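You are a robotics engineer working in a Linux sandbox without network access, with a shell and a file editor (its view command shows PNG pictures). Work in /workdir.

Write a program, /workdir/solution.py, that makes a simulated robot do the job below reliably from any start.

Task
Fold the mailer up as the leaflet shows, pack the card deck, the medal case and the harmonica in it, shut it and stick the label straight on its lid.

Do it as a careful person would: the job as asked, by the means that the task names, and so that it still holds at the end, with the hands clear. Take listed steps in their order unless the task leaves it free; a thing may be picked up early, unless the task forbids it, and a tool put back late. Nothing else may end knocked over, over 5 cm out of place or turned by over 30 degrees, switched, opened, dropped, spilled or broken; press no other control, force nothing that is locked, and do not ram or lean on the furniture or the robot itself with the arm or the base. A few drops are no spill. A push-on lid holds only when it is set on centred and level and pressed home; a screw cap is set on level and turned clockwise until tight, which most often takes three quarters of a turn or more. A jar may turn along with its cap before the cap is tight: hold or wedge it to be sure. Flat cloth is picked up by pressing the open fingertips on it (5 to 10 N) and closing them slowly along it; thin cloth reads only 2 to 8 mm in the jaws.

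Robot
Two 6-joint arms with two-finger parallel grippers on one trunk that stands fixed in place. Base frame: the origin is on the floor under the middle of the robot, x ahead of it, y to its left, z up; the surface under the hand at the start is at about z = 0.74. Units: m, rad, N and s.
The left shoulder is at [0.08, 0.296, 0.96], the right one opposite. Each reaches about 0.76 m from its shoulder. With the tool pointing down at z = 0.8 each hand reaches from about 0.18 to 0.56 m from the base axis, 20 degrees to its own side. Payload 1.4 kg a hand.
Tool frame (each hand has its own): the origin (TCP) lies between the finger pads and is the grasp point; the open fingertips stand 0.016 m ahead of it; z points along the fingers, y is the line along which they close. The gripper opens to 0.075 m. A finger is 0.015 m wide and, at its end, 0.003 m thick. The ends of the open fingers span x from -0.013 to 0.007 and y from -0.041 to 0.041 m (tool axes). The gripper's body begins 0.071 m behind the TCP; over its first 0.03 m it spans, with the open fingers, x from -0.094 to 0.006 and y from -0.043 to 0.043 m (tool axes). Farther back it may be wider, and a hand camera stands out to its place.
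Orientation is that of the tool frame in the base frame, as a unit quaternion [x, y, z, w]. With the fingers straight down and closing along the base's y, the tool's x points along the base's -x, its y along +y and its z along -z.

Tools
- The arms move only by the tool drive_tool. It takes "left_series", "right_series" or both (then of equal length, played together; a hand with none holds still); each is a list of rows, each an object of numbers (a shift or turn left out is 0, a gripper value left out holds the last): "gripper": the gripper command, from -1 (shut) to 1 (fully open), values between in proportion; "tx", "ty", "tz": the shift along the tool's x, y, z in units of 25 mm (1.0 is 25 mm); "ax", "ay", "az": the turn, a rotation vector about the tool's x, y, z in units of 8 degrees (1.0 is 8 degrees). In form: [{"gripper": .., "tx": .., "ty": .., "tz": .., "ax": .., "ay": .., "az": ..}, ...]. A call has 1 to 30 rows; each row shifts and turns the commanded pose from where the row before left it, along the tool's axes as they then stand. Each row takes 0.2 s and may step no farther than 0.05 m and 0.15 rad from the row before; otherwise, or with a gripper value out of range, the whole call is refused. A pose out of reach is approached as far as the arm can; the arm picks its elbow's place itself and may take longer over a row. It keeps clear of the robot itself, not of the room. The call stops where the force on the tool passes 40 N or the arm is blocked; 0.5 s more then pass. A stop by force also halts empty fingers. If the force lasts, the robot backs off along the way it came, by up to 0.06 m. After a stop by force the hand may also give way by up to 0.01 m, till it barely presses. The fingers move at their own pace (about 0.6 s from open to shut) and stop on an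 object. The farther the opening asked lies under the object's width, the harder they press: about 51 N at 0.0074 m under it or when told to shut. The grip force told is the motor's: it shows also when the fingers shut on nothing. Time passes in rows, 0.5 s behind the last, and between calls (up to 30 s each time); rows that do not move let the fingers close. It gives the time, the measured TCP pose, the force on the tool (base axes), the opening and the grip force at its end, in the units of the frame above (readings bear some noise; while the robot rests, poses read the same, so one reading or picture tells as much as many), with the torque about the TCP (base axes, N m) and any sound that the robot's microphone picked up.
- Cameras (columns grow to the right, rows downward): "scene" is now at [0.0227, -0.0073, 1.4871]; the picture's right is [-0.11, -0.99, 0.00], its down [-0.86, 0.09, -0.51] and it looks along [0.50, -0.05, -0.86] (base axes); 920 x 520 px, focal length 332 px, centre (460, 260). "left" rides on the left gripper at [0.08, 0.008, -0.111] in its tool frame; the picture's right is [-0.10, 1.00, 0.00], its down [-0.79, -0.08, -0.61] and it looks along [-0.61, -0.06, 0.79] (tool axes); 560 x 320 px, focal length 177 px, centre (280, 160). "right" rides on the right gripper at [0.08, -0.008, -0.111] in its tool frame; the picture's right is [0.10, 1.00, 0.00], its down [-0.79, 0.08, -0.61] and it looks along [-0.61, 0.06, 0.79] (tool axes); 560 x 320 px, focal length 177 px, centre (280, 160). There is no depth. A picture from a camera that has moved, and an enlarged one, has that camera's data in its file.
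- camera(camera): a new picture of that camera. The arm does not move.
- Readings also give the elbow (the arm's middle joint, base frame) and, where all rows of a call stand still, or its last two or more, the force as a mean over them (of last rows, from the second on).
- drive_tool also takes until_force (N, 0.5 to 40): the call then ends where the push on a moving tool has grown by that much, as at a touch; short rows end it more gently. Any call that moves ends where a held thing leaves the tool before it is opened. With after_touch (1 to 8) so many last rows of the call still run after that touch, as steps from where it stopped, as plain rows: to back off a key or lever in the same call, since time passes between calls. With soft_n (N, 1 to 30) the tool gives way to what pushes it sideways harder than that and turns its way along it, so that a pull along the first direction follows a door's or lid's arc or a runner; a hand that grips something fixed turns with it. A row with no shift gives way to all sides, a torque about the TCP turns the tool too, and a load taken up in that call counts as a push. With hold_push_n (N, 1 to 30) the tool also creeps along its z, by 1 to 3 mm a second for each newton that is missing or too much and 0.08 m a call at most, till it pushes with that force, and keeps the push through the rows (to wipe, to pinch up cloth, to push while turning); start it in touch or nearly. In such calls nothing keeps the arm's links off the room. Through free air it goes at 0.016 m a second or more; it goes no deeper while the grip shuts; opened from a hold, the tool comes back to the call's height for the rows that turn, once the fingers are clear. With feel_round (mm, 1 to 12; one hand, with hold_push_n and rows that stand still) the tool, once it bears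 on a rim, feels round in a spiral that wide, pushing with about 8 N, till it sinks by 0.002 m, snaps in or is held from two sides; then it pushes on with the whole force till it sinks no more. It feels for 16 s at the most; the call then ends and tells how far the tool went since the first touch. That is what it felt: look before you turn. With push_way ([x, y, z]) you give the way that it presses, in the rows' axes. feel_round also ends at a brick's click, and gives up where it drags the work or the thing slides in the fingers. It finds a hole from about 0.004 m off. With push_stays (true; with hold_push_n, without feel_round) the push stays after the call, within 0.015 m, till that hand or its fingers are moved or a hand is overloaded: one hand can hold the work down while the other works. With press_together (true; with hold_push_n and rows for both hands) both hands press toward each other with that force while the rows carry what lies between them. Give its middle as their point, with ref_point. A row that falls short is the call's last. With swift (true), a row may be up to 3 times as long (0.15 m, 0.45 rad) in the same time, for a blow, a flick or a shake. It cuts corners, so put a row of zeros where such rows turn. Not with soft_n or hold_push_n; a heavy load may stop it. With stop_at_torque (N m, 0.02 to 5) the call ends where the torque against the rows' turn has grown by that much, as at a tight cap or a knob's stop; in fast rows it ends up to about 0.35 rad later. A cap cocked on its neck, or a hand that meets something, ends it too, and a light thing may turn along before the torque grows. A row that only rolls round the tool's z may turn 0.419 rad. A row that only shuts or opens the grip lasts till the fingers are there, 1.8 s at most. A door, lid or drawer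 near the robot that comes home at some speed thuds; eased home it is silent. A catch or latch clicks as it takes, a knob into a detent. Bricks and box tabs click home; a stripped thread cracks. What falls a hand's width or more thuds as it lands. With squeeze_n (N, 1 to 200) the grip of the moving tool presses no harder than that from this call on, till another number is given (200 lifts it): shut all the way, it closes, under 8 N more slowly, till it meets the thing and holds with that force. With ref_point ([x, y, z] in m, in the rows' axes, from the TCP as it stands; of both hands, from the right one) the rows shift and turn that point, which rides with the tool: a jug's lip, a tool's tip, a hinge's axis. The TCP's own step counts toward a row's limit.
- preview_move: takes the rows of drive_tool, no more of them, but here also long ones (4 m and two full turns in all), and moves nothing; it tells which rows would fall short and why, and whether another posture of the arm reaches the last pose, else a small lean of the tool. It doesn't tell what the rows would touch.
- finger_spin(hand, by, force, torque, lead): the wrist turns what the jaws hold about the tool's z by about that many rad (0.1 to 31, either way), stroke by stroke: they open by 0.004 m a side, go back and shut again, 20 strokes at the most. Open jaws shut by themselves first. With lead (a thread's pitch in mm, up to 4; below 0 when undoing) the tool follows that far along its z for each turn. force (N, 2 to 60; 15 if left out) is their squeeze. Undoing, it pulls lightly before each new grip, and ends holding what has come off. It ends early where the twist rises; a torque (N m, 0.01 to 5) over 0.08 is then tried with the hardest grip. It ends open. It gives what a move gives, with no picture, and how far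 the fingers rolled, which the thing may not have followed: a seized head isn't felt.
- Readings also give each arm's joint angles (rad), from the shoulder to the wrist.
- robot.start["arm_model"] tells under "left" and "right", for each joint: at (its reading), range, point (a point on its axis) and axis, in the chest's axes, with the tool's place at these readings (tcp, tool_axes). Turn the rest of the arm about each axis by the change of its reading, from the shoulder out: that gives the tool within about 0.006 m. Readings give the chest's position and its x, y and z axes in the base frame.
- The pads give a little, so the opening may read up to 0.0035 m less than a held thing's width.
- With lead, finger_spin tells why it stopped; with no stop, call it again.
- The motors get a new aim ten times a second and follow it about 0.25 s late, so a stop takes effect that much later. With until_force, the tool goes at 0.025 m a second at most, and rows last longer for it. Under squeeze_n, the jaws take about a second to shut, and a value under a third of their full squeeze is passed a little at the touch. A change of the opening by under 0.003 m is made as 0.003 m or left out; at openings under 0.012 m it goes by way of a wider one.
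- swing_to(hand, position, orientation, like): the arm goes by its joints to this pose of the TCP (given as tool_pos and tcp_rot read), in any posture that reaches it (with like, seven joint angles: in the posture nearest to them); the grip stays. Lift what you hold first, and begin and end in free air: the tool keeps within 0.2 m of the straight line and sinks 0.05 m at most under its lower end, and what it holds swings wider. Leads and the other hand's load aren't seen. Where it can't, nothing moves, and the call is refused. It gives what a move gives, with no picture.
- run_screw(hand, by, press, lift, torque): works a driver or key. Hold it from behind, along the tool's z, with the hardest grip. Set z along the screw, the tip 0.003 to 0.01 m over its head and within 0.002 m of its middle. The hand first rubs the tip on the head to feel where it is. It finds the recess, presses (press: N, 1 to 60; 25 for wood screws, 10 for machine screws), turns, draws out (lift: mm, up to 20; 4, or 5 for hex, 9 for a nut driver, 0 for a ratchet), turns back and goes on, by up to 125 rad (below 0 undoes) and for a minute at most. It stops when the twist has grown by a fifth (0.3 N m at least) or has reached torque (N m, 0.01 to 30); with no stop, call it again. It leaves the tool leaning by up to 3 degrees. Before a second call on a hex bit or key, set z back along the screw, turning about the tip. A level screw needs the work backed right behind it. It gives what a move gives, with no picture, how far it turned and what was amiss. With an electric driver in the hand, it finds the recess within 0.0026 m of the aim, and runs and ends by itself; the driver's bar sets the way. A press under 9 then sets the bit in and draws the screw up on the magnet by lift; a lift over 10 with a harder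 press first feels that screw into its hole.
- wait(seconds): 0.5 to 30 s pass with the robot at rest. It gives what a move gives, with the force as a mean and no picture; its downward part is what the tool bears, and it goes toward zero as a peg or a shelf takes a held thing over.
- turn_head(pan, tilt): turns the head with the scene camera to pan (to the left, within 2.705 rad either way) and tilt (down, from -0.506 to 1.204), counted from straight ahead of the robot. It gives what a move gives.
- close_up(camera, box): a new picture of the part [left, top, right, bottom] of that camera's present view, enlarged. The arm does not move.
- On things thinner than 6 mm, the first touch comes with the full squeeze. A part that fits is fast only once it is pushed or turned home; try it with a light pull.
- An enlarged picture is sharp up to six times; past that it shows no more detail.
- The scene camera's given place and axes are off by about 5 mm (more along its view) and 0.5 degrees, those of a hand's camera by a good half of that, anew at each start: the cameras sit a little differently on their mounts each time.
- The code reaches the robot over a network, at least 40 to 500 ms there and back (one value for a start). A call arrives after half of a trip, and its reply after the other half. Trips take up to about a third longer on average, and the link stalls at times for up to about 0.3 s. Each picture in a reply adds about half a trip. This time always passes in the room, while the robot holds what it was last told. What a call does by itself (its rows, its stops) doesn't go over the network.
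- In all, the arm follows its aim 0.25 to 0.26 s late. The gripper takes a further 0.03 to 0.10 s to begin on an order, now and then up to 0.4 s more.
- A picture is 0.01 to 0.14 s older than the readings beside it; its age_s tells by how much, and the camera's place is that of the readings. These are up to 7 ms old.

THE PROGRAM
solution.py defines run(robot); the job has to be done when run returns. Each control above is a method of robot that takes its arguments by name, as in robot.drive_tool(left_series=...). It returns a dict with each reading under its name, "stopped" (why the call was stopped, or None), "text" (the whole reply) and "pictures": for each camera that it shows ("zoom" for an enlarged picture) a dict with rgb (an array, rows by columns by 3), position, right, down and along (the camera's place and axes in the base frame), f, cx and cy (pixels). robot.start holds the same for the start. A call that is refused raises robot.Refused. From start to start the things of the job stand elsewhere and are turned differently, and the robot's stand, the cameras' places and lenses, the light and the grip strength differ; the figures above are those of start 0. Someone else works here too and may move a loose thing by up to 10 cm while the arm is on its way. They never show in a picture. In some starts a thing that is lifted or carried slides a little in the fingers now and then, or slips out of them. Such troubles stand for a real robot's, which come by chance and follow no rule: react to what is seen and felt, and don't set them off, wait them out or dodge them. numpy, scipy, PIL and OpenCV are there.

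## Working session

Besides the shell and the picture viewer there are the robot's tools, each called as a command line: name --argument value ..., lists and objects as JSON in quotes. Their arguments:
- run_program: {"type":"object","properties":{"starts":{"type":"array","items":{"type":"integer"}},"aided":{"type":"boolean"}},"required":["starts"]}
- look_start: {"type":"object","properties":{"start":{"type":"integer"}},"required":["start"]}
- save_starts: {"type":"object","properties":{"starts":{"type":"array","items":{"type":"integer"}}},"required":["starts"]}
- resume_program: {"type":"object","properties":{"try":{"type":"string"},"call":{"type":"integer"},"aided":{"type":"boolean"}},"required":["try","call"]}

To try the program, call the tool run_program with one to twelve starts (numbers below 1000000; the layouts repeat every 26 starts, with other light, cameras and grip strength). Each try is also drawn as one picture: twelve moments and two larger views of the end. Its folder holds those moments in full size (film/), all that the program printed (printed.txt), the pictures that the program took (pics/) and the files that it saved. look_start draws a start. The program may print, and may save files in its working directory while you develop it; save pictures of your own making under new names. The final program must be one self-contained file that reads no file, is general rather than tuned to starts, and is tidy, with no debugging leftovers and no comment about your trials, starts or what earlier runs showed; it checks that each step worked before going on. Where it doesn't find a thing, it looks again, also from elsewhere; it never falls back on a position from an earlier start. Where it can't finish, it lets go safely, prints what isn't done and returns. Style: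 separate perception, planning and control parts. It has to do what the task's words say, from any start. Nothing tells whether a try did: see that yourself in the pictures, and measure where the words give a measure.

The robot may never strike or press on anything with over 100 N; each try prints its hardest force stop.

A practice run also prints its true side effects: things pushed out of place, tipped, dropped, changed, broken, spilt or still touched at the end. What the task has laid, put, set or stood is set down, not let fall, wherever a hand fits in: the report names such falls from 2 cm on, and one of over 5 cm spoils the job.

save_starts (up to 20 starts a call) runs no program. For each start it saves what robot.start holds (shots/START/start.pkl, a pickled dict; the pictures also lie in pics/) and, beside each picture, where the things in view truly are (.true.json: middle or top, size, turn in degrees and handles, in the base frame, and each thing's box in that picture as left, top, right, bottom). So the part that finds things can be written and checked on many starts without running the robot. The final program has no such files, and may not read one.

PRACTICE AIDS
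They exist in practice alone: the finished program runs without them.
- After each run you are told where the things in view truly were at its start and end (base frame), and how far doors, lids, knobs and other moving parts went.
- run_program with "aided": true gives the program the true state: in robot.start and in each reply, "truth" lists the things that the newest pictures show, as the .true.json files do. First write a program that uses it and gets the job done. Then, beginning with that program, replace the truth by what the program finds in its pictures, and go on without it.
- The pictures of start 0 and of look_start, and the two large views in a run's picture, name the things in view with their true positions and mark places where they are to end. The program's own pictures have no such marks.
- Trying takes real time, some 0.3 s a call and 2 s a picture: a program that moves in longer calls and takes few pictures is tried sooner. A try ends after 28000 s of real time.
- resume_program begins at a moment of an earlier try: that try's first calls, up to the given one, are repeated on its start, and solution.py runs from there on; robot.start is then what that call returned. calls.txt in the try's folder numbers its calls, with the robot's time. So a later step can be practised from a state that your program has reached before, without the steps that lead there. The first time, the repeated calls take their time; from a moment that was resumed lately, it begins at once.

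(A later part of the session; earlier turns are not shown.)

run_program --starts '[152,153,161,171,130,131,134,137,140,146,147,155]'

```text
start 152: the program ran to its end; ended at 1190 s after 466 calls; force stops 0; side effects: none; picture: runs/101_start152/film.png
truly, at the start (base frame, m): mailer middle [0.406, -0.004, 0.741], turned -27.0 degrees; card deck middle [0.481, 0.466, 0.748], turned 120.0 degrees; mailer inside top [0.407, 0.0, 0.743], turned -27.0 degrees; medal case middle [0.37, 0.392, 0.748], turned 160.0 degrees; harmonica middle [0.602, -0.256, 0.748], turned 151.0 degrees; label middle [0.383, -0.391, 0.815], turned -79.0 degrees; mailer left back ear middle [0.34, 0.135, 0.741], turned to 0.0 degrees (shut 90.0, open 0.0); mailer left outer wall middle [0.285, 0.057, 0.741], turned to -0.0 degrees (shut 90.0, open 0.0); mailer left wall top middle [0.249, 0.075, 0.741], turned to 0.0 degrees (shut 90.0, open 0.0); mailer left inner wall middle [0.214, 0.092, 0.741], turned to 0.0 degrees (shut 90.0, open 0.0); mailer front wall middle [0.363, -0.089, 0.741], turned to 0.0 degrees (shut 90.0, open 0.0); mailer left lid wing middle [0.389, 0.216, 0.741], turned to 0.0 degrees (shut 90.0, open 0.0); mailer left front ear middle [0.255, -0.034, 0.741], turned to -0.0 degrees (shut 90.0, open 0.0); mailer back wall middle [0.449, 0.081, 0.741], turned to -0.0 degrees (shut 90.0, open 0.0); mailer lid middle [0.491, 0.165, 0.741], turned to -0.0 degrees (shut 90.0, open 0.0); mailer right front ear middle [0.472, -0.143, 0.741], turned to -0.0 degrees (shut 90.0, open 0.0)
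truly, at the end (base frame, m): mailer middle [0.437, 0.007, 0.741], turned -79.0 degrees; medal case middle [0.437, 0.009, 0.768], turned -170.0 degrees; harmonica middle [0.441, 0.002, 0.785], turned -80.0 degrees; label middle [0.445, -0.022, 0.814], turned -79.0 degrees; label feeder middle [0.42, -0.383, 0.777], turned -79.0 degrees; mailer left wall top middle [0.418, 0.1, 0.814], turned to 94.3 degrees (shut 90.0, open 0.0); mailer left front ear middle [0.386, 0.093, 0.777], turned to 89.5 degrees (shut 90.0, open 0.0); mailer left outer wall middle [0.417, 0.103, 0.778], turned to 89.7 degrees (shut 90.0, open 0.0); mailer left inner wall middle [0.419, 0.096, 0.778], turned to 85.1 degrees (shut 90.0, open 0.0); mailer right front ear middle [0.423, -0.093, 0.777], turned to 89.5 degrees (shut 90.0, open 0.0); mailer left lid wing middle [0.421, 0.093, 0.785], turned to 89.2 degrees (shut 90.0, open 0.0); mailer right wall top middle [0.455, -0.087, 0.814], turned to 94.2 degrees (shut 90.0, open 0.0); mailer right outer wall middle [0.456, -0.09, 0.778], turned to 89.7 degrees (shut 90.0, open 0.0); mailer right inner wall middle [0.455, -0.083, 0.778], turned to 85.2 degrees (shut 90.0, open 0.0); mailer right lid wing middle [0.455, -0.079, 0.785], turned to 89.2 degrees (shut 90.0, open 0.0); mailer front wall middle [0.378, -0.005, 0.778], turned to 89.4 degrees (shut 90.0, open 0.0)
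truly, parts that move: mailer left back ear turns from 90 (shut) to 0 (open) degrees: 0 at the start, -14.1 to 137.8 on the way, 89.5 at the end; mailer left outer wall turns from 90 (shut) to 0 (open) degrees: -0 at the start, -0 to 90.3 on the way, 89.7 at the end; mailer left wall top turns from 90 (shut) to 0 (open) degrees: 0 at the start, 0 to 98.8 on the way, 94.3 at the end; mailer left inner wall turns from 90 (shut) to 0 (open) degrees: 0 at the start, -1.6 to 109.6 on the way, 85.1 at the end; mailer front wall turns from 90 (shut) to 0 (open) degrees: 0 at the start, 0 to 137.8 on the way, 89.4 at the end; mailer left lid wing turns from 90 (shut) to 0 (open) degrees: 0 at the start, 0 to 97.2 on the way, 89.2 at the end; mailer left front ear turns from 90 (shut) to 0 (open) degrees: -0 at the start, -5.9 to 147.3 on the way, 89.5 at the end; mailer back wall turns from 90 (shut) to 0 (open) degrees: -0 at the start, -0 to 142.8 on the way, 90.9 at the end
Setback in the step 'shut the lid': a move was stopped: stopped in row 3 (right hand): the held thing left the tool; the commanded pose is now the measured one.
The mailer is folded, packed, shut and labelled.

start 153: the program ran to its end; ended at 1339 s after 527 calls; force stops 0; side effects: none; picture: runs/101_start153/film.png
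truly, at the start (base frame, m): mailer middle [0.383, 0.033, 0.741], turned -49.0 degrees; card deck middle [0.288, 0.299, 0.748], turned 61.0 degrees; mailer inside top [0.386, 0.035, 0.743], turned -49.0 degrees; medal case middle [0.504, 0.36, 0.748], turned -169.0 degrees; harmonica middle [0.325, -0.451, 0.748], turned 170.0 degrees; label middle [0.601, -0.337, 0.815], turned -126.0 degrees; mailer left outer wall middle [0.295, 0.135, 0.741], turned to -0.0 degrees (shut 90.0, open 0.0); mailer left wall top middle [0.269, 0.165, 0.741], turned to 0.0 degrees (shut 90.0, open 0.0); mailer left inner wall middle [0.243, 0.194, 0.741], turned to 0.0 degrees (shut 90.0, open 0.0); mailer left back ear middle [0.375, 0.186, 0.741], turned to 0.0 degrees (shut 90.0, open 0.0); mailer left front ear middle [0.232, 0.063, 0.741], turned to -0.0 degrees (shut 90.0, open 0.0); mailer back wall middle [0.455, 0.095, 0.741], turned to -0.0 degrees (shut 90.0, open 0.0); mailer front wall middle [0.311, -0.03, 0.741], turned to 0.0 degrees (shut 90.0, open 0.0); mailer left lid wing middle [0.451, 0.243, 0.741], turned to 0.0 degrees (shut 90.0, open 0.0); mailer lid middle [0.526, 0.157, 0.741], turned to -0.0 degrees (shut 90.0, open 0.0); mailer right back ear middle [0.534, 0.003, 0.741], turned to 0.0 degrees (shut 90.0, open 0.0)
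truly, at the end (base frame, m): mailer middle [0.445, -0.015, 0.741], turned -94.0 degrees; medal case middle [0.443, -0.012, 0.768], turned 175.0 degrees; harmonica middle [0.448, -0.02, 0.785], turned -108.0 degrees; label middle [0.445, -0.039, 0.814], turned -95.0 degrees; mailer right wall top middle [0.439, -0.11, 0.814], turned to 93.5 degrees (shut 90.0, open 0.0); mailer right front ear middle [0.406, -0.108, 0.777], turned to 89.5 degrees (shut 90.0, open 0.0); mailer left front ear middle [0.418, 0.082, 0.777], turned to 89.5 degrees (shut 90.0, open 0.0); mailer right outer wall middle [0.438, -0.113, 0.778], turned to 89.6 degrees (shut 90.0, open 0.0); mailer left wall top middle [0.451, 0.08, 0.814], turned to 94.7 degrees (shut 90.0, open 0.0); mailer right inner wall middle [0.439, -0.106, 0.778], turned to 85.9 degrees (shut 90.0, open 0.0); mailer right lid wing middle [0.441, -0.102, 0.785], turned to 89.2 degrees (shut 90.0, open 0.0); mailer left outer wall middle [0.451, 0.083, 0.778], turned to 89.7 degrees (shut 90.0, open 0.0); mailer left inner wall middle [0.451, 0.076, 0.778], turned to 84.7 degrees (shut 90.0, open 0.0); mailer left lid wing middle [0.452, 0.072, 0.785], turned to 89.2 degrees (shut 90.0, open 0.0); mailer front wall middle [0.385, -0.011, 0.778], turned to 89.3 degrees (shut 90.0, open 0.0); mailer tuck flap middle [0.388, -0.011, 0.777], turned to 88.4 degrees (shut 90.0, open 0.0)
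truly, parts that move: mailer left outer wall turns from 90 (shut) to 0 (open) degrees: -0 at the start, -0 to 90 on the way, 89.7 at the end; mailer left wall top turns from 90 (shut) to 0 (open) degrees: 0 at the start, 0 to 99 on the way, 94.7 at the end; mailer left inner wall turns from 90 (shut) to 0 (open) degrees: 0 at the start, -1.6 to 104.1 on the way, 84.7 at the end; mailer left back ear turns from 90 (shut) to 0 (open) degrees: 0 at the start, -14.5 to 138.1 on the way, 89.5 at the end; mailer left front ear turns from 90 (shut) to 0 (open) degrees: -0 at the start, -3.6 to 147 on the way, 89.5 at the end; mailer back wall turns from 90 (shut) to 0 (open) degrees: -0 at the start, -0 to 143 on the way, 91 at the end; mailer front wall turns from 90 (shut) to 0 (open) degrees: 0 at the start, 0 to 136.4 on the way, 89.3 at the end; mailer left lid wing turns from 90 (shut) to 0 (open) degrees: 0 at the start, 0 to 98.2 on the way, 89.2 at the end
Setback in the step 'fold the right side': a move was stopped: stopped in row 2 (right hand): the held thing left the tool; the commanded pose is now the measured one.
The mailer is folded, packed, shut and labelled.

start 161: the program ran to its end; ended at 1312 s after 529 calls; force stops 0; side effects: none; picture: runs/101_start161/film.png
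truly, at the start (base frame, m): mailer middle [0.394, -0.143, 0.741], turned -57.0 degrees; card deck middle [0.334, 0.297, 0.748], turned 21.0 degrees; mailer inside top [0.397, -0.141, 0.743], turned -57.0 degrees; medal case middle [0.5, 0.208, 0.748], turned -28.0 degrees; harmonica middle [0.305, -0.477, 0.748], turned 169.0 degrees; label middle [0.611, -0.356, 0.815], turned -108.0 degrees; mailer left inner wall middle [0.278, 0.037, 0.741], turned to 0.0 degrees (shut 90.0, open 0.0); mailer left wall top middle [0.3, 0.004, 0.741], turned to 0.0 degrees (shut 90.0, open 0.0); mailer left back ear middle [0.408, 0.01, 0.741], turned to 0.0 degrees (shut 90.0, open 0.0); mailer left outer wall middle [0.321, -0.029, 0.741], turned to -0.0 degrees (shut 90.0, open 0.0); mailer front wall middle [0.313, -0.194, 0.741], turned to -0.0 degrees (shut 90.0, open 0.0); mailer right front ear middle [0.38, -0.296, 0.741], turned to -0.0 degrees (shut 90.0, open 0.0); mailer left lid wing middle [0.492, 0.055, 0.741], turned to 0.0 degrees (shut 90.0, open 0.0); mailer left front ear middle [0.249, -0.092, 0.741], turned to -0.0 degrees (shut 90.0, open 0.0); mailer right outer wall middle [0.466, -0.257, 0.741], turned to -0.0 degrees (shut 90.0, open 0.0); mailer right wall top middle [0.488, -0.291, 0.741], turned to 0.0 degrees (shut 90.0, open 0.0)
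truly, at the end (base frame, m): mailer middle [0.42, -0.001, 0.741], turned -93.0 degrees; medal case middle [0.427, -0.002, 0.768], turned -3.0 degrees; harmonica middle [0.426, 0.0, 0.785], turned -93.0 degrees; label middle [0.415, -0.026, 0.814], turned -93.0 degrees; mailer right wall top middle [0.416, -0.096, 0.814], turned to 93.6 degrees (shut 90.0, open 0.0); mailer right front ear middle [0.383, -0.094, 0.777], turned to 89.5 degrees (shut 90.0, open 0.0); mailer left front ear middle [0.391, 0.096, 0.777], turned to 89.5 degrees (shut 90.0, open 0.0); mailer left wall top middle [0.424, 0.094, 0.814], turned to 94.6 degrees (shut 90.0, open 0.0); mailer right outer wall middle [0.416, -0.099, 0.778], turned to 89.6 degrees (shut 90.0, open 0.0); mailer left outer wall middle [0.424, 0.098, 0.778], turned to 89.7 degrees (shut 90.0, open 0.0); mailer right inner wall middle [0.416, -0.092, 0.778], turned to 85.9 degrees (shut 90.0, open 0.0); mailer right lid wing middle [0.418, -0.088, 0.785], turned to 89.2 degrees (shut 90.0, open 0.0); mailer left inner wall middle [0.424, 0.09, 0.778], turned to 84.8 degrees (shut 90.0, open 0.0); mailer left lid wing middle [0.425, 0.086, 0.785], turned to 89.2 degrees (shut 90.0, open 0.0); mailer front wall middle [0.361, 0.002, 0.778], turned to 89.3 degrees (shut 90.0, open 0.0); mailer tuck flap middle [0.364, 0.002, 0.777], turned to 88.3 degrees (shut 90.0, open 0.0)
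truly, parts that move: mailer left inner wall turns from 90 (shut) to 0 (open) degrees: 0 at the start, -1.5 to 109.9 on the way, 84.8 at the end; mailer left wall top turns from 90 (shut) to 0 (open) degrees: 0 at the start, 0 to 99 on the way, 94.6 at the end; mailer left back ear turns from 90 (shut) to 0 (open) degrees: 0 at the start, -14.6 to 137.1 on the way, 89.5 at the end; mailer left outer wall turns from 90 (shut) to 0 (open) degrees: -0 at the start, -0 to 90.3 on the way, 89.7 at the end; mailer front wall turns from 90 (shut) to 0 (open) degrees: -0 at the start, -0 to 137.5 on the way, 89.3 at the end; mailer right front ear turns from 90 (shut) to 0 (open) degrees: -0 at the start, -5.3 to 145.3 on the way, 89.5 at the end; mailer left lid wing turns from 90 (shut) to 0 (open) degrees: 0 at the start, 0 to 98.9 on the way, 89.2 at the end; mailer left front ear turns from 90 (shut) to 0 (open) degrees: -0 at the start, -5.3 to 146.8 on the way, 89.5 at the end
Setback in the step 'pack the items': a move was stopped: stopped in row 9 (right hand): the held thing left the tool; the commanded pose is now the measured one.
The mailer is folded, packed, shut and labelled.

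start 171: the program ran to its end; ended at 1379 s after 548 calls; force stops 0; side effects: none; picture: runs/101_start171/film.png
truly, at the start (base frame, m): mailer middle [0.418, -0.069, 0.741], turned 63.0 degrees; card deck middle [0.286, 0.422, 0.748], turned 114.0 degrees; mailer inside top [0.414, -0.068, 0.743], turned 63.0 degrees; medal case middle [0.652, 0.236, 0.748], turned -25.0 degrees; harmonica middle [0.238, -0.352, 0.748], turned 91.0 degrees; label middle [0.405, -0.368, 0.815], turned -105.0 degrees; mailer left outer wall middle [0.356, -0.189, 0.741], turned to -0.0 degrees (shut 90.0, open 0.0); mailer left wall top middle [0.337, -0.225, 0.741], turned to 0.0 degrees (shut 90.0, open 0.0); mailer left back ear middle [0.278, -0.134, 0.741], turned to 0.0 degrees (shut 90.0, open 0.0); mailer left inner wall middle [0.319, -0.26, 0.741], turned to 0.0 degrees (shut 90.0, open 0.0); mailer left front ear middle [0.446, -0.221, 0.741], turned to -0.0 degrees (shut 90.0, open 0.0); mailer back wall middle [0.333, -0.026, 0.741], turned to -0.0 degrees (shut 90.0, open 0.0); mailer front wall middle [0.502, -0.113, 0.741], turned to 0.0 degrees (shut 90.0, open 0.0); mailer left lid wing middle [0.197, -0.084, 0.741], turned to 0.0 degrees (shut 90.0, open 0.0); label feeder middle [0.442, -0.378, 0.777], turned -105.0 degrees; mailer lid middle [0.25, 0.018, 0.741], turned to -0.0 degrees (shut 90.0, open 0.0)
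truly, at the end (base frame, m): mailer middle [0.425, -0.004, 0.741], turned -79.0 degrees; medal case middle [0.426, -0.002, 0.768], turned 10.0 degrees; harmonica middle [0.432, -0.008, 0.785], turned -81.0 degrees; label middle [0.432, -0.025, 0.814], turned -79.0 degrees; label feeder middle [0.442, -0.378, 0.777], turned -105.0 degrees; mailer left wall top middle [0.407, 0.09, 0.814], turned to 94.3 degrees (shut 90.0, open 0.0); mailer left front ear middle [0.375, 0.083, 0.777], turned to 89.5 degrees (shut 90.0, open 0.0); mailer left outer wall middle [0.407, 0.093, 0.778], turned to 89.7 degrees (shut 90.0, open 0.0); mailer right front ear middle [0.411, -0.104, 0.777], turned to 89.5 degrees (shut 90.0, open 0.0); mailer left inner wall middle [0.408, 0.086, 0.778], turned to 85.1 degrees (shut 90.0, open 0.0); mailer left lid wing middle [0.41, 0.082, 0.785], turned to 89.2 degrees (shut 90.0, open 0.0); mailer right wall top middle [0.443, -0.097, 0.814], turned to 94.2 degrees (shut 90.0, open 0.0); mailer right outer wall middle [0.444, -0.101, 0.778], turned to 89.6 degrees (shut 90.0, open 0.0); mailer right inner wall middle [0.442, -0.094, 0.778], turned to 85.3 degrees (shut 90.0, open 0.0); mailer right lid wing middle [0.443, -0.089, 0.785], turned to 89.2 degrees (shut 90.0, open 0.0); mailer front wall middle [0.367, -0.015, 0.778], turned to 89.4 degrees (shut 90.0, open 0.0)
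truly, parts that move: mailer left outer wall turns from 90 (shut) to 0 (open) degrees: -0 at the start, -0 to 90.3 on the way, 89.7 at the end; mailer left wall top turns from 90 (shut) to 0 (open) degrees: 0 at the start, 0 to 99.5 on the way, 94.3 at the end; mailer left back ear turns from 90 (shut) to 0 (open) degrees: 0 at the start, -14.9 to 136.6 on the way, 89.5 at the end; mailer left inner wall turns from 90 (shut) to 0 (open) degrees: 0 at the start, -0.1 to 104.3 on the way, 85.1 at the end; mailer left front ear turns from 90 (shut) to 0 (open) degrees: -0 at the start, -4.3 to 147.4 on the way, 89.5 at the end; mailer back wall turns from 90 (shut) to 0 (open) degrees: -0 at the start, -0 to 143.2 on the way, 90.8 at the end; mailer front wall turns from 90 (shut) to 0 (open) degrees: 0 at the start, 0 to 136.9 on the way, 89.4 at the end; mailer left lid wing turns from 90 (shut) to 0 (open) degrees: 0 at the start, 0 to 98.3 on the way, 89.2 at the end
Setback in the step 'pack the items': a move was stopped: stopped in row 1 (left hand): the held thing left the tool; the commanded pose is now the measured one.
The mailer is folded, packed, shut and labelled.

start 130: the program ran to its end; ended at 1404 s after 560 calls; force stops 1, the hardest at 40 N; side effects: none; picture: runs/101_start130/film.png
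truly, at the start (base frame, m): mailer middle [0.507, 0.155, 0.741], turned -164.0 degrees; card deck middle [0.408, 0.357, 0.748], turned -161.0 degrees; mailer inside top [0.508, 0.151, 0.743], turned -164.0 degrees; medal case middle [0.61, 0.401, 0.748], turned -10.0 degrees; harmonica middle [0.438, -0.406, 0.748], turned -82.0 degrees; label middle [0.487, -0.242, 0.815], turned -114.0 degrees; mailer right front ear middle [0.364, 0.212, 0.741], turned to -0.0 degrees (shut 90.0, open 0.0); mailer right outer wall middle [0.377, 0.118, 0.741], turned to -0.0 degrees (shut 90.0, open 0.0); mailer right wall top middle [0.339, 0.107, 0.741], turned to 0.0 degrees (shut 90.0, open 0.0); mailer right inner wall middle [0.301, 0.096, 0.741], turned to -0.0 degrees (shut 90.0, open 0.0); mailer front wall middle [0.481, 0.246, 0.741], turned to 0.0 degrees (shut 90.0, open 0.0); mailer right back ear middle [0.416, 0.031, 0.741], turned to 0.0 degrees (shut 90.0, open 0.0); mailer back wall middle [0.533, 0.063, 0.741], turned to -0.0 degrees (shut 90.0, open 0.0); mailer left front ear middle [0.598, 0.279, 0.741], turned to -0.0 degrees (shut 90.0, open 0.0); mailer right lid wing middle [0.449, -0.058, 0.741], turned to 0.0 degrees (shut 90.0, open 0.0); mailer left outer wall middle [0.637, 0.192, 0.741], turned to -0.0 degrees (shut 90.0, open 0.0)
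truly, at the end (base frame, m): mailer middle [0.452, 0.004, 0.741], turned -75.0 degrees; medal case middle [0.458, 0.005, 0.768], turned 14.0 degrees; harmonica middle [0.46, 0.003, 0.785], turned 105.0 degrees; label middle [0.457, -0.019, 0.814], turned -75.0 degrees; mailer left wall top middle [0.428, 0.096, 0.814], turned to 94.3 degrees (shut 90.0, open 0.0); label feeder middle [0.521, -0.258, 0.777], turned -114.0 degrees; mailer left front ear middle [0.396, 0.088, 0.777], turned to 89.5 degrees (shut 90.0, open 0.0); mailer left outer wall middle [0.427, 0.099, 0.778], turned to 89.7 degrees (shut 90.0, open 0.0); mailer left inner wall middle [0.429, 0.092, 0.778], turned to 85.2 degrees (shut 90.0, open 0.0); mailer left lid wing middle [0.431, 0.089, 0.785], turned to 89.2 degrees (shut 90.0, open 0.0); mailer right front ear middle [0.445, -0.096, 0.777], turned to 89.5 degrees (shut 90.0, open 0.0); mailer right wall top middle [0.477, -0.088, 0.814], turned to 94.2 degrees (shut 90.0, open 0.0); mailer right outer wall middle [0.477, -0.091, 0.778], turned to 89.7 degrees (shut 90.0, open 0.0); mailer right inner wall middle [0.476, -0.084, 0.778], turned to 85.2 degrees (shut 90.0, open 0.0); mailer right lid wing middle [0.476, -0.08, 0.785], turned to 89.2 degrees (shut 90.0, open 0.0); mailer front wall middle [0.395, -0.011, 0.778], turned to 89.4 degrees (shut 90.0, open 0.0)
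truly, parts that move: mailer right front ear turns from 90 (shut) to 0 (open) degrees: -0 at the start, -7.8 to 143.8 on the way, 89.5 at the end; mailer right outer wall turns from 90 (shut) to 0 (open) degrees: -0 at the start, -0 to 90.3 on the way, 89.7 at the end; mailer right wall top turns from 90 (shut) to 0 (open) degrees: 0 at the start, -1 to 94.8 on the way, 94.2 at the end; mailer right inner wall turns from 90 (shut) to 0 (open) degrees: -0 at the start, -1.6 to 111 on the way, 85.2 at the end; mailer front wall turns from 90 (shut) to 0 (open) degrees: 0 at the start, 0 to 138.8 on the way, 89.4 at the end; mailer right back ear turns from 90 (shut) to 0 (open) degrees: 0 at the start, -14.6 to 140.2 on the way, 89.5 at the end; mailer back wall turns from 90 (shut) to 0 (open) degrees: -0 at the start, -0 to 143 on the way, 90.9 at the end; mailer left front ear turns from 90 (shut) to 0 (open) degrees: -0 at the start, -7.8 to 147.9 on the way, 89.5 at the end
Setback in the step 'lay the blank ready': a move was stopped: stopped in row 9 (left hand): the force on the tool passed its limit at 40 N (the readings are from after the stop); the commanded pose is now the measured one.
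The mailer is folded, packed, shut and labelled.

start 131: the program ran to its end; ended at 1342 s after 450 calls; force stops 0; side effects: none; picture: runs/101_start131/film.png
truly, at the start (base frame, m): mailer middle [0.406, -0.023, 0.741], turned -50.0 degrees; card deck middle [0.523, 0.402, 0.748], turned -108.0 degrees; mailer inside top [0.409, -0.02, 0.743], turned -50.0 degrees; medal case middle [0.637, 0.278, 0.748], turned 101.0 degrees; harmonica middle [0.353, -0.29, 0.748], turned -45.0 degrees; label middle [0.459, -0.364, 0.815], turned -73.0 degrees; mailer right front ear middle [0.412, -0.176, 0.741], turned to -0.0 degrees (shut 90.0, open 0.0); mailer left back ear middle [0.401, 0.131, 0.741], turned to 0.0 degrees (shut 90.0, open 0.0); mailer left wall top middle [0.294, 0.111, 0.741], turned to 0.0 degrees (shut 90.0, open 0.0); mailer front wall middle [0.333, -0.084, 0.741], turned to 0.0 degrees (shut 90.0, open 0.0); mailer left inner wall middle [0.269, 0.142, 0.741], turned to 0.0 degrees (shut 90.0, open 0.0); mailer left outer wall middle [0.32, 0.081, 0.741], turned to -0.0 degrees (shut 90.0, open 0.0); mailer left lid wing middle [0.478, 0.186, 0.741], turned to 0.0 degrees (shut 90.0, open 0.0); mailer right outer wall middle [0.493, -0.127, 0.741], turned to -0.0 degrees (shut 90.0, open 0.0); mailer right wall top middle [0.518, -0.157, 0.741], turned to 0.0 degrees (shut 90.0, open 0.0); mailer back wall middle [0.48, 0.038, 0.741], turned to -0.0 degrees (shut 90.0, open 0.0)
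truly, at the end (base frame, m): mailer middle [0.426, -0.01, 0.741], turned -89.0 degrees; medal case middle [0.425, -0.007, 0.768], turned -180.0 degrees; harmonica middle [0.429, -0.009, 0.785], turned 76.0 degrees; label middle [0.425, -0.03, 0.814], turned -90.0 degrees; label feeder middle [0.495, -0.353, 0.777], turned -73.0 degrees; mailer right front ear middle [0.394, -0.106, 0.777], turned to 89.5 degrees (shut 90.0, open 0.0); mailer right wall top middle [0.427, -0.105, 0.814], turned to 94.2 degrees (shut 90.0, open 0.0); mailer left front ear middle [0.392, 0.085, 0.777], turned to 89.5 degrees (shut 90.0, open 0.0); mailer left wall top middle [0.425, 0.085, 0.814], turned to 94.7 degrees (shut 90.0, open 0.0); mailer right outer wall middle [0.427, -0.109, 0.778], turned to 89.7 degrees (shut 90.0, open 0.0); mailer right inner wall middle [0.427, -0.102, 0.778], turned to 85.2 degrees (shut 90.0, open 0.0); mailer left outer wall middle [0.425, 0.088, 0.778], turned to 89.7 degrees (shut 90.0, open 0.0); mailer right lid wing middle [0.429, -0.098, 0.785], turned to 89.2 degrees (shut 90.0, open 0.0); mailer left inner wall middle [0.425, 0.081, 0.778], turned to 84.8 degrees (shut 90.0, open 0.0); mailer left lid wing middle [0.427, 0.077, 0.785], turned to 89.2 degrees (shut 90.0, open 0.0); mailer front wall middle [0.367, -0.011, 0.778], turned to 89.3 degrees (shut 90.0, open 0.0)
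truly, parts that move: mailer right front ear turns from 90 (shut) to 0 (open) degrees: -0 at the start, -7.2 to 146.1 on the way, 89.5 at the end; mailer left back ear turns from 90 (shut) to 0 (open) degrees: 0 at the start, -12.7 to 139.4 on the way, 89.5 at the end; mailer left wall top turns from 90 (shut) to 0 (open) degrees: 0 at the start, 0 to 99.4 on the way, 94.7 at the end; mailer front wall turns from 90 (shut) to 0 (open) degrees: 0 at the start, 0 to 138.5 on the way, 89.3 at the end; mailer left inner wall turns from 90 (shut) to 0 (open) degrees: 0 at the start, -1.6 to 105.3 on the way, 84.8 at the end; mailer left outer wall turns from 90 (shut) to 0 (open) degrees: -0 at the start, -0 to 90.3 on the way, 89.7 at the end; mailer left lid wing turns from 90 (shut) to 0 (open) degrees: 0 at the start, -0.7 to 97.2 on the way, 89.2 at the end; mailer right outer wall turns from 90 (shut) to 0 (open) degrees: -0 at the start, -0.1 to 90.3 on the way, 89.7 at the end
The mailer is folded, packed, shut and labelled.

start 134: the program ran to its end; ended at 1567 s after 545 calls; force stops 0; side effects: none; picture: runs/101_start134/film.png
truly, at the start (base frame, m): mailer middle [0.27, -0.22, 0.741], turned -108.0 degrees; card deck middle [0.49, 0.131, 0.748], turned -155.0 degrees; mailer inside top [0.274, -0.221, 0.743], turned -108.0 degrees; medal case middle [0.257, 0.167, 0.748], turned 31.0 degrees; harmonica middle [0.351, -0.524, 0.748], turned -121.0 degrees; label middle [0.482, -0.506, 0.815], turned -87.0 degrees; mailer right back ear middle [0.323, -0.364, 0.741], turned to 0.0 degrees (shut 90.0, open 0.0); mailer right outer wall middle [0.229, -0.348, 0.741], turned to -0.0 degrees (shut 90.0, open 0.0); mailer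 right wall top middle [0.216, -0.386, 0.741], turned to 0.0 degrees (shut 90.0, open 0.0); mailer right inner wall middle [0.204, -0.424, 0.741], turned to 0.0 degrees (shut 90.0, open 0.0); mailer right lid wing middle [0.415, -0.387, 0.741], turned to 0.0 degrees (shut 90.0, open 0.0); mailer back wall middle [0.361, -0.249, 0.741], turned to -0.0 degrees (shut 90.0, open 0.0); mailer right front ear middle [0.143, -0.306, 0.741], turned to -0.0 degrees (shut 90.0, open 0.0); mailer lid middle [0.451, -0.278, 0.741], turned to -0.0 degrees (shut 90.0, open 0.0); mailer front wall middle [0.18, -0.191, 0.741], turned to -0.0 degrees (shut 90.0, open 0.0); label feeder middle [0.52, -0.504, 0.777], turned -87.0 degrees
truly, at the end (base frame, m): mailer middle [0.403, -0.007, 0.741], turned -75.0 degrees; medal case middle [0.402, -0.004, 0.768], turned 13.0 degrees; harmonica middle [0.408, -0.01, 0.785], turned 102.0 degrees; label middle [0.405, -0.033, 0.814], turned -75.0 degrees; mailer left wall top middle [0.38, 0.085, 0.814], turned to 94.2 degrees (shut 90.0, open 0.0); mailer right front ear middle [0.395, -0.107, 0.777], turned to 89.5 degrees (shut 90.0, open 0.0); mailer right wall top middle [0.427, -0.099, 0.814], turned to 93.4 degrees (shut 90.0, open 0.0); mailer left front ear middle [0.348, 0.077, 0.777], turned to 89.5 degrees (shut 90.0, open 0.0); mailer left outer wall middle [0.379, 0.088, 0.778], turned to 89.7 degrees (shut 90.0, open 0.0); mailer left inner wall middle [0.381, 0.081, 0.778], turned to 85.2 degrees (shut 90.0, open 0.0); mailer left lid wing middle [0.383, 0.078, 0.785], turned to 89.2 degrees (shut 90.0, open 0.0); mailer right outer wall middle [0.428, -0.103, 0.778], turned to 89.6 degrees (shut 90.0, open 0.0); mailer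 right inner wall middle [0.426, -0.096, 0.778], turned to 86.0 degrees (shut 90.0, open 0.0); mailer right lid wing middle [0.427, -0.091, 0.785], turned to 89.2 degrees (shut 90.0, open 0.0); label feeder middle [0.52, -0.504, 0.777], turned -87.0 degrees; mailer front wall middle [0.346, -0.022, 0.778], turned to 89.3 degrees (shut 90.0, open 0.0)
truly, parts that move: mailer right back ear turns from 90 (shut) to 0 (open) degrees: 0 at the start, -3.4 to 135.3 on the way, 89.5 at the end; mailer right outer wall turns from 90 (shut) to 0 (open) degrees: -0 at the start, -0.2 to 90.4 on the way, 89.6 at the end; mailer right wall top turns from 90 (shut) to 0 (open) degrees: 0 at the start, -0.1 to 94.9 on the way, 93.4 at the end; mailer right inner wall turns from 90 (shut) to 0 (open) degrees: 0 at the start, -0.1 to 121.3 on the way, 86 at the end; mailer right lid wing turns from 90 (shut) to 0 (open) degrees: 0 at the start, 0 to 99.6 on the way, 89.2 at the end; mailer back wall turns from 90 (shut) to 0 (open) degrees: -0 at the start, -0 to 143.4 on the way, 91 at the end; mailer right front ear turns from 90 (shut) to 0 (open) degrees: -0 at the start, -9.3 to 144.4 on the way, 89.5 at the end; mailer lid turns from 90 (shut) to 0 (open) degrees: -0 at the start, -26.5 to 91.3 on the way, 91.3 at the end
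The mailer is folded, packed, shut and labelled.

start 137: the program ran to its end; ended at 1328 s after 520 calls; force stops 1, the hardest at 40 N; side effects: none; picture: runs/101_start137/film.png
truly, at the start (base frame, m): mailer middle [0.374, -0.013, 0.741], turned 56.0 degrees; card deck middle [0.389, 0.436, 0.748], turned 118.0 degrees; mailer inside top [0.371, -0.011, 0.743], turned 56.0 degrees; medal case middle [0.513, 0.29, 0.748], turned -82.0 degrees; harmonica middle [0.362, -0.405, 0.748], turned -129.0 degrees; label middle [0.452, -0.471, 0.815], turned -80.0 degrees; mailer left front ear middle [0.383, -0.166, 0.741], turned to -0.0 degrees (shut 90.0, open 0.0); mailer left outer wall middle [0.298, -0.124, 0.741], turned to -0.0 degrees (shut 90.0, open 0.0); mailer left wall top middle [0.275, -0.157, 0.741], turned to 0.0 degrees (shut 90.0, open 0.0); mailer left inner wall middle [0.253, -0.189, 0.741], turned to 0.0 degrees (shut 90.0, open 0.0); mailer front wall middle [0.453, -0.067, 0.741], turned to 0.0 degrees (shut 90.0, open 0.0); mailer left back ear middle [0.228, -0.06, 0.741], turned to 0.0 degrees (shut 90.0, open 0.0); mailer back wall middle [0.295, 0.041, 0.741], turned to -0.0 degrees (shut 90.0, open 0.0); mailer right front ear middle [0.52, 0.034, 0.741], turned to -0.0 degrees (shut 90.0, open 0.0); mailer left lid wing middle [0.153, 0.0, 0.741], turned to 0.0 degrees (shut 90.0, open 0.0); mailer right outer wall middle [0.45, 0.099, 0.741], turned to -0.0 degrees (shut 90.0, open 0.0)
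truly, at the end (base frame, m): mailer middle [0.433, 0.018, 0.741], turned -90.0 degrees; medal case middle [0.436, 0.022, 0.768], turned 0.0 degrees; harmonica middle [0.434, 0.013, 0.785], turned 76.0 degrees; label middle [0.435, -0.002, 0.814], turned -89.0 degrees; mailer left front ear middle [0.4, 0.113, 0.777], turned to 89.5 degrees (shut 90.0, open 0.0); mailer left wall top middle [0.433, 0.113, 0.814], turned to 94.7 degrees (shut 90.0, open 0.0); label feeder middle [0.49, -0.464, 0.777], turned -80.0 degrees; mailer left outer wall middle [0.433, 0.117, 0.778], turned to 89.7 degrees (shut 90.0, open 0.0); mailer left inner wall middle [0.433, 0.11, 0.778], turned to 84.9 degrees (shut 90.0, open 0.0); mailer left lid wing middle [0.434, 0.106, 0.785], turned to 88.9 degrees (shut 90.0, open 0.0); mailer right front ear middle [0.401, -0.077, 0.777], turned to 89.5 degrees (shut 90.0, open 0.0); mailer right wall top middle [0.434, -0.077, 0.814], turned to 93.6 degrees (shut 90.0, open 0.0); mailer right outer wall middle [0.434, -0.08, 0.778], turned to 89.6 degrees (shut 90.0, open 0.0); mailer right inner wall middle [0.434, -0.073, 0.778], turned to 85.8 degrees (shut 90.0, open 0.0); mailer right lid wing middle [0.435, -0.069, 0.785], turned to 89.2 degrees (shut 90.0, open 0.0); mailer front wall middle [0.374, 0.018, 0.778], turned to 89.3 degrees (shut 90.0, open 0.0)
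truly, parts that move: mailer left front ear turns from 90 (shut) to 0 (open) degrees: -0 at the start, -0.3 to 145.6 on the way, 89.5 at the end; mailer left outer wall turns from 90 (shut) to 0 (open) degrees: -0 at the start, -0 to 90.3 on the way, 89.7 at the end; mailer left wall top turns from 90 (shut) to 0 (open) degrees: 0 at the start, 0 to 99.3 on the way, 94.7 at the end; mailer left inner wall turns from 90 (shut) to 0 (open) degrees: 0 at the start, -1.6 to 106.6 on the way, 84.9 at the end; mailer front wall turns from 90 (shut) to 0 (open) degrees: 0 at the start, 0 to 134.3 on the way, 89.3 at the end; mailer left back ear turns from 90 (shut) to 0 (open) degrees: 0 at the start, -14.3 to 136.2 on the way, 89.5 at the end; mailer back wall turns from 90 (shut) to 0 (open) degrees: -0 at the start, -0 to 142.9 on the way, 91 at the end; mailer right front ear turns from 90 (shut) to 0 (open) degrees: -0 at the start, -0.3 to 145.7 on the way, 89.5 at the end
Setback in the step 'lay the blank ready': a move was stopped: stopped in row 14 (left hand): the force on the tool passed its limit at 40 N (the readings are from after the stop); the commanded pose is now the measured one.
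The mailer is folded, packed, shut and labelled.

start 140: the program ran to its end; ended at 1421 s after 542 calls; force stops 1, the hardest at 40 N; side effects: none; picture: runs/101_start140/film.png
truly, at the start (base frame, m): mailer middle [0.313, 0.141, 0.741], turned -116.0 degrees; card deck middle [0.241, 0.377, 0.748], turned -27.0 degrees; mailer inside top [0.316, 0.139, 0.743], turned -116.0 degrees; medal case middle [0.514, 0.393, 0.748], turned -79.0 degrees; harmonica middle [0.342, -0.233, 0.748], turned 99.0 degrees; label middle [0.448, -0.198, 0.815], turned -107.0 degrees; mailer right wall top middle [0.236, -0.017, 0.741], turned to 0.0 degrees (shut 90.0, open 0.0); mailer left front ear middle [0.281, 0.291, 0.741], turned to -0.0 degrees (shut 90.0, open 0.0); mailer right outer wall middle [0.254, 0.019, 0.741], turned to -0.0 degrees (shut 90.0, open 0.0); mailer right inner wall middle [0.219, -0.052, 0.741], turned to 0.0 degrees (shut 90.0, open 0.0); mailer right back ear middle [0.344, -0.01, 0.741], turned to 0.0 degrees (shut 90.0, open 0.0); mailer left outer wall middle [0.372, 0.262, 0.741], turned to -0.0 degrees (shut 90.0, open 0.0); mailer front wall middle [0.227, 0.182, 0.741], turned to -0.0 degrees (shut 90.0, open 0.0); mailer left wall top middle [0.389, 0.298, 0.741], turned to 0.0 degrees (shut 90.0, open 0.0); mailer right front ear middle [0.175, 0.073, 0.741], turned to -0.0 degrees (shut 90.0, open 0.0); mailer left inner wall middle [0.407, 0.333, 0.741], turned to 0.0 degrees (shut 90.0, open 0.0)
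truly, at the end (base frame, m): mailer middle [0.428, 0.036, 0.741], turned -71.0 degrees; medal case middle [0.426, 0.037, 0.768], turned 19.0 degrees; harmonica middle [0.433, 0.024, 0.785], turned 79.0 degrees; label middle [0.436, 0.014, 0.814], turned -72.0 degrees; mailer left wall top middle [0.397, 0.126, 0.814], turned to 94.2 degrees (shut 90.0, open 0.0); mailer left front ear middle [0.366, 0.115, 0.777], turned to 89.5 degrees (shut 90.0, open 0.0); mailer left outer wall middle [0.396, 0.129, 0.778], turned to 89.6 degrees (shut 90.0, open 0.0); mailer left inner wall middle [0.398, 0.122, 0.778], turned to 85.2 degrees (shut 90.0, open 0.0); mailer left lid wing middle [0.401, 0.119, 0.785], turned to 89.2 degrees (shut 90.0, open 0.0); label feeder middle [0.485, -0.209, 0.777], turned -107.0 degrees; mailer right front ear middle [0.428, -0.065, 0.777], turned to 89.5 degrees (shut 90.0, open 0.0); mailer lid middle [0.428, 0.036, 0.812], turned to 91.5 degrees (shut 90.0, open 0.0); mailer front wall middle [0.372, 0.017, 0.778], turned to 89.4 degrees (shut 90.0, open 0.0); mailer tuck flap middle [0.375, 0.018, 0.777], turned to 88.2 degrees (shut 90.0, open 0.0); mailer right wall top middle [0.459, -0.054, 0.814], turned to 93.5 degrees (shut 90.0, open 0.0); mailer right outer wall middle [0.46, -0.057, 0.778], turned to 89.6 degrees (shut 90.0, open 0.0)
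truly, parts that move: mailer right wall top turns from 90 (shut) to 0 (open) degrees: 0 at the start, -0.1 to 94.9 on the way, 93.5 at the end; mailer left front ear turns from 90 (shut) to 0 (open) degrees: -0 at the start, -10.4 to 146.5 on the way, 89.5 at the end; mailer right outer wall turns from 90 (shut) to 0 (open) degrees: -0 at the start, -0.1 to 90.3 on the way, 89.6 at the end; mailer right inner wall turns from 90 (shut) to 0 (open) degrees: 0 at the start, -1.6 to 120.1 on the way, 85.9 at the end; mailer right back ear turns from 90 (shut) to 0 (open) degrees: 0 at the start, -5.1 to 136.6 on the way, 89.5 at the end; mailer left outer wall turns from 90 (shut) to 0 (open) degrees: -0 at the start, -0 to 90.3 on the way, 89.6 at the end; mailer front wall turns from 90 (shut) to 0 (open) degrees: -0 at the start, -0 to 140.1 on the way, 89.4 at the end; mailer left wall top turns from 90 (shut) to 0 (open) degrees: 0 at the start, 0 to 99.3 on the way, 94.2 at the end
Setback in the step 'lay the blank ready': a move was stopped: stopped in row 11 (left hand): the force on the tool passed its limit at 40 N (the readings are from after the stop); the commanded pose is now the measured one.
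The mailer is folded, packed, shut and labelled.

start 146: the program ran to its end; ended at 1433 s after 510 calls; force stops 0; side effects: none; picture: runs/101_start146/film.png
truly, at the start (base frame, m): mailer middle [0.419, -0.098, 0.741], turned 19.0 degrees; card deck middle [0.498, 0.299, 0.748], turned 123.0 degrees; mailer inside top [0.418, -0.094, 0.743], turned 19.0 degrees; medal case middle [0.372, 0.259, 0.748], turned -137.0 degrees; harmonica middle [0.256, -0.374, 0.748], turned -60.0 degrees; label middle [0.348, -0.394, 0.815], turned -72.0 degrees; mailer left front ear middle [0.334, -0.226, 0.741], turned to -0.0 degrees (shut 90.0, open 0.0); mailer lid middle [0.358, 0.082, 0.741], turned to -0.0 degrees (shut 90.0, open 0.0); mailer tuck flap middle [0.329, 0.167, 0.741], turned to -0.0 degrees (shut 90.0, open 0.0); mailer left lid wing middle [0.25, 0.045, 0.741], turned to 0.0 degrees (shut 90.0, open 0.0); mailer left outer wall middle [0.291, -0.141, 0.741], turned to -0.0 degrees (shut 90.0, open 0.0); mailer left wall top middle [0.253, -0.154, 0.741], turned to 0.0 degrees (shut 90.0, open 0.0); label feeder middle [0.384, -0.382, 0.777], turned -72.0 degrees; mailer left inner wall middle [0.216, -0.167, 0.741], turned to 0.0 degrees (shut 90.0, open 0.0); mailer back wall middle [0.388, -0.007, 0.741], turned to -0.0 degrees (shut 90.0, open 0.0); mailer right lid wing middle [0.466, 0.118, 0.741], turned to 0.0 degrees (shut 90.0, open 0.0)
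truly, at the end (base frame, m): mailer middle [0.398, 0.007, 0.741], turned -77.0 degrees; medal case middle [0.402, 0.006, 0.768], turned -167.0 degrees; harmonica middle [0.407, 0.006, 0.785], turned -80.0 degrees; label middle [0.403, -0.02, 0.814], turned -77.0 degrees; label feeder middle [0.384, -0.382, 0.777], turned -72.0 degrees; mailer left wall top middle [0.376, 0.099, 0.814], turned to 94.2 degrees (shut 90.0, open 0.0); mailer right front ear middle [0.388, -0.093, 0.777], turned to 89.5 degrees (shut 90.0, open 0.0); mailer right wall top middle [0.42, -0.086, 0.814], turned to 94.0 degrees (shut 90.0, open 0.0); mailer left front ear middle [0.344, 0.092, 0.777], turned to 89.5 degrees (shut 90.0, open 0.0); mailer left outer wall middle [0.375, 0.103, 0.778], turned to 89.7 degrees (shut 90.0, open 0.0); mailer right outer wall middle [0.42, -0.089, 0.778], turned to 89.6 degrees (shut 90.0, open 0.0); mailer left inner wall middle [0.377, 0.096, 0.778], turned to 85.2 degrees (shut 90.0, open 0.0); mailer left lid wing middle [0.379, 0.092, 0.785], turned to 89.2 degrees (shut 90.0, open 0.0); mailer right inner wall middle [0.419, -0.082, 0.778], turned to 85.5 degrees (shut 90.0, open 0.0); mailer right lid wing middle [0.419, -0.078, 0.785], turned to 89.2 degrees (shut 90.0, open 0.0); mailer front wall middle [0.34, -0.007, 0.778], turned to 89.3 degrees (shut 90.0, open 0.0)
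truly, parts that move: mailer left front ear turns from 90 (shut) to 0 (open) degrees: -0 at the start, -7.8 to 146.2 on the way, 89.5 at the end; mailer lid turns from 90 (shut) to 0 (open) degrees: -0 at the start, -26.6 to 91.3 on the way, 91.3 at the end; mailer tuck flap turns from 90 (shut) to 0 (open) degrees: -0 at the start, -0 to 120.7 on the way, 88.4 at the end; mailer left lid wing turns from 90 (shut) to 0 (open) degrees: 0 at the start, 0 to 98.6 on the way, 89.2 at the end; mailer left outer wall turns from 90 (shut) to 0 (open) degrees: -0 at the start, -0 to 90.3 on the way, 89.7 at the end; mailer left wall top turns from 90 (shut) to 0 (open) degrees: 0 at the start, 0 to 99.4 on the way, 94.2 at the end; mailer left inner wall turns from 90 (shut) to 0 (open) degrees: 0 at the start, -0.1 to 105.4 on the way, 85.2 at the end; mailer back wall turns from 90 (shut) to 0 (open) degrees: -0 at the start, -0 to 142.8 on the way, 91 at the end
The mailer is folded, packed, shut and labelled.

start 147: the program ran to its end; ended at 1346 s after 477 calls; force stops 0; side effects: none; picture: runs/101_start147/film.png
truly, at the start (base frame, m): mailer middle [0.462, -0.081, 0.741], turned 29.0 degrees; card deck middle [0.527, 0.36, 0.748], turned -14.0 degrees; mailer inside top [0.46, -0.077, 0.743], turned 29.0 degrees; medal case middle [0.399, 0.328, 0.748], turned 162.0 degrees; harmonica middle [0.444, -0.489, 0.748], turned -6.0 degrees; label middle [0.485, -0.355, 0.815], turned -61.0 degrees; mailer lid middle [0.37, 0.085, 0.741], turned to -0.0 degrees (shut 90.0, open 0.0); mailer left wall top middle [0.309, -0.165, 0.741], turned to 0.0 degrees (shut 90.0, open 0.0); mailer left inner wall middle [0.274, -0.184, 0.741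], turned to 0.0 degrees (shut 90.0, open 0.0); mailer left lid wing middle [0.27, 0.03, 0.741], turned to 0.0 degrees (shut 90.0, open 0.0); mailer left outer wall middle [0.344, -0.146, 0.741], turned to -0.0 degrees (shut 90.0, open 0.0); mailer left front ear middle [0.401, -0.222, 0.741], turned to -0.0 degrees (shut 90.0, open 0.0); mailer tuck flap middle [0.326, 0.164, 0.741], turned to -0.0 degrees (shut 90.0, open 0.0); mailer back wall middle [0.415, 0.003, 0.741], turned to -0.0 degrees (shut 90.0, open 0.0); mailer left back ear middle [0.31, -0.057, 0.741], turned to 0.0 degrees (shut 90.0, open 0.0); mailer right lid wing middle [0.47, 0.14, 0.741], turned to 0.0 degrees (shut 90.0, open 0.0)
truly, at the end (base frame, m): mailer middle [0.426, 0.002, 0.741], turned -77.0 degrees; medal case middle [0.427, 0.005, 0.768], turned -169.0 degrees; harmonica middle [0.43, 0.002, 0.785], turned 86.0 degrees; label middle [0.432, -0.02, 0.814], turned -77.0 degrees; mailer left wall top middle [0.404, 0.094, 0.814], turned to 94.8 degrees (shut 90.0, open 0.0); label feeder middle [0.519, -0.337, 0.777], turned -61.0 degrees; mailer left front ear middle [0.372, 0.087, 0.777], turned to 89.5 degrees (shut 90.0, open 0.0); mailer left outer wall middle [0.404, 0.098, 0.778], turned to 89.7 degrees (shut 90.0, open 0.0); mailer right front ear middle [0.414, -0.098, 0.777], turned to 89.5 degrees (shut 90.0, open 0.0); mailer left inner wall middle [0.405, 0.091, 0.778], turned to 85.3 degrees (shut 90.0, open 0.0); mailer right wall top middle [0.447, -0.091, 0.814], turned to 94.2 degrees (shut 90.0, open 0.0); mailer left lid wing middle [0.408, 0.088, 0.785], turned to 88.5 degrees (shut 90.0, open 0.0); mailer right outer wall middle [0.447, -0.094, 0.778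], turned to 89.7 degrees (shut 90.0, open 0.0); mailer right inner wall middle [0.446, -0.087, 0.778], turned to 85.3 degrees (shut 90.0, open 0.0); mailer right lid wing middle [0.446, -0.083, 0.785], turned to 89.2 degrees (shut 90.0, open 0.0); mailer front wall middle [0.368, -0.011, 0.778], turned to 89.3 degrees (shut 90.0, open 0.0)
truly, parts that move: mailer lid turns from 90 (shut) to 0 (open) degrees: -0 at the start, -24.7 to 91.3 on the way, 91.3 at the end; mailer left wall top turns from 90 (shut) to 0 (open) degrees: 0 at the start, 0 to 99.3 on the way, 94.8 at the end; mailer left inner wall turns from 90 (shut) to 0 (open) degrees: 0 at the start, -0.1 to 105 on the way, 85.3 at the end; mailer left lid wing turns from 90 (shut) to 0 (open) degrees: 0 at the start, 0 to 99.3 on the way, 88.5 at the end; mailer left outer wall turns from 90 (shut) to 0 (open) degrees: -0 at the start, -0 to 90.3 on the way, 89.7 at the end; mailer left front ear turns from 90 (shut) to 0 (open) degrees: -0 at the start, -5.5 to 144.7 on the way, 89.5 at the end; mailer tuck flap turns from 90 (shut) to 0 (open) degrees: -0 at the start, -0 to 121.1 on the way, 88.4 at the end; mailer back wall turns from 90 (shut) to 0 (open) degrees: -0 at the start, -0 to 142.2 on the way, 91 at the end
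The mailer is folded, packed, shut and labelled.

start 155: the program ran to its end; ended at 1389 s after 503 calls; force stops 0; side effects: none; picture: runs/101_start155/film.png
truly, at the start (base frame, m): mailer middle [0.486, 0.089, 0.741], turned -56.0 degrees; card deck middle [0.566, 0.434, 0.748], turned -10.0 degrees; mailer inside top [0.489, 0.091, 0.743], turned -56.0 degrees; medal case middle [0.403, 0.4, 0.748], turned 145.0 degrees; harmonica middle [0.425, -0.45, 0.748], turned 166.0 degrees; label middle [0.394, -0.275, 0.815], turned -92.0 degrees; mailer front wall middle [0.407, 0.035, 0.741], turned to 0.0 degrees (shut 90.0, open 0.0); mailer left front ear middle [0.34, 0.136, 0.741], turned to -0.0 degrees (shut 90.0, open 0.0); mailer right front ear middle [0.476, -0.064, 0.741], turned to -0.0 degrees (shut 90.0, open 0.0); label feeder middle [0.432, -0.276, 0.777], turned -92.0 degrees; mailer left inner wall middle [0.366, 0.266, 0.741], turned to 0.0 degrees (shut 90.0, open 0.0); mailer left outer wall middle [0.41, 0.201, 0.741], turned to -0.0 degrees (shut 90.0, open 0.0); mailer right outer wall middle [0.562, -0.023, 0.741], turned to -0.0 degrees (shut 90.0, open 0.0); mailer left wall top middle [0.388, 0.233, 0.741], turned to 0.0 degrees (shut 90.0, open 0.0); mailer right wall top middle [0.584, -0.056, 0.741], turned to 0.0 degrees (shut 90.0, open 0.0); mailer right inner wall middle [0.606, -0.088, 0.741], turned to 0.0 degrees (shut 90.0, open 0.0)
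truly, at the end (base frame, m): mailer middle [0.431, 0.006, 0.741], turned -90.0 degrees; medal case middle [0.432, 0.007, 0.768], turned 179.0 degrees; harmonica middle [0.434, -0.001, 0.785], turned -105.0 degrees; label middle [0.428, -0.014, 0.814], turned -91.0 degrees; label feeder middle [0.432, -0.276, 0.777], turned -92.0 degrees; mailer right wall top middle [0.43, -0.089, 0.814], turned to 94.4 degrees (shut 90.0, open 0.0); mailer right front ear middle [0.397, -0.089, 0.777], turned to 89.5 degrees (shut 90.0, open 0.0); mailer left front ear middle [0.398, 0.102, 0.777], turned to 89.5 degrees (shut 90.0, open 0.0); mailer left wall top middle [0.431, 0.102, 0.814], turned to 94.7 degrees (shut 90.0, open 0.0); mailer right outer wall middle [0.43, -0.092, 0.778], turned to 89.7 degrees (shut 90.0, open 0.0); mailer left outer wall middle [0.431, 0.105, 0.778], turned to 89.7 degrees (shut 90.0, open 0.0); mailer right inner wall middle [0.43, -0.085, 0.778], turned to 85.0 degrees (shut 90.0, open 0.0); mailer right lid wing middle [0.432, -0.081, 0.785], turned to 89.2 degrees (shut 90.0, open 0.0); mailer left inner wall middle [0.431, 0.098, 0.778], turned to 84.8 degrees (shut 90.0, open 0.0); mailer left lid wing middle [0.432, 0.094, 0.785], turned to 89.2 degrees (shut 90.0, open 0.0); mailer front wall middle [0.371, 0.007, 0.778], turned to 89.3 degrees (shut 90.0, open 0.0)
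truly, parts that move: mailer front wall turns from 90 (shut) to 0 (open) degrees: 0 at the start, 0 to 138.4 on the way, 89.3 at the end; mailer left front ear turns from 90 (shut) to 0 (open) degrees: -0 at the start, -6.8 to 145.2 on the way, 89.5 at the end; mailer right front ear turns from 90 (shut) to 0 (open) degrees: -0 at the start, -6.8 to 141.5 on the way, 89.5 at the end; mailer left inner wall turns from 90 (shut) to 0 (open) degrees: 0 at the start, 0 to 105.2 on the way, 84.8 at the end; mailer left outer wall turns from 90 (shut) to 0 (open) degrees: -0 at the start, -0 to 90.3 on the way, 89.7 at the end; mailer right outer wall turns from 90 (shut) to 0 (open) degrees: -0 at the start, -0.2 to 90.3 on the way, 89.7 at the end; mailer left wall top turns from 90 (shut) to 0 (open) degrees: 0 at the start, 0 to 99.3 on the way, 94.7 at the end; mailer right wall top turns from 90 (shut) to 0 (open) degrees: 0 at the start, -0.1 to 94.8 on the way, 94.4 at the end
The mailer is folded, packed, shut and labelled.
```

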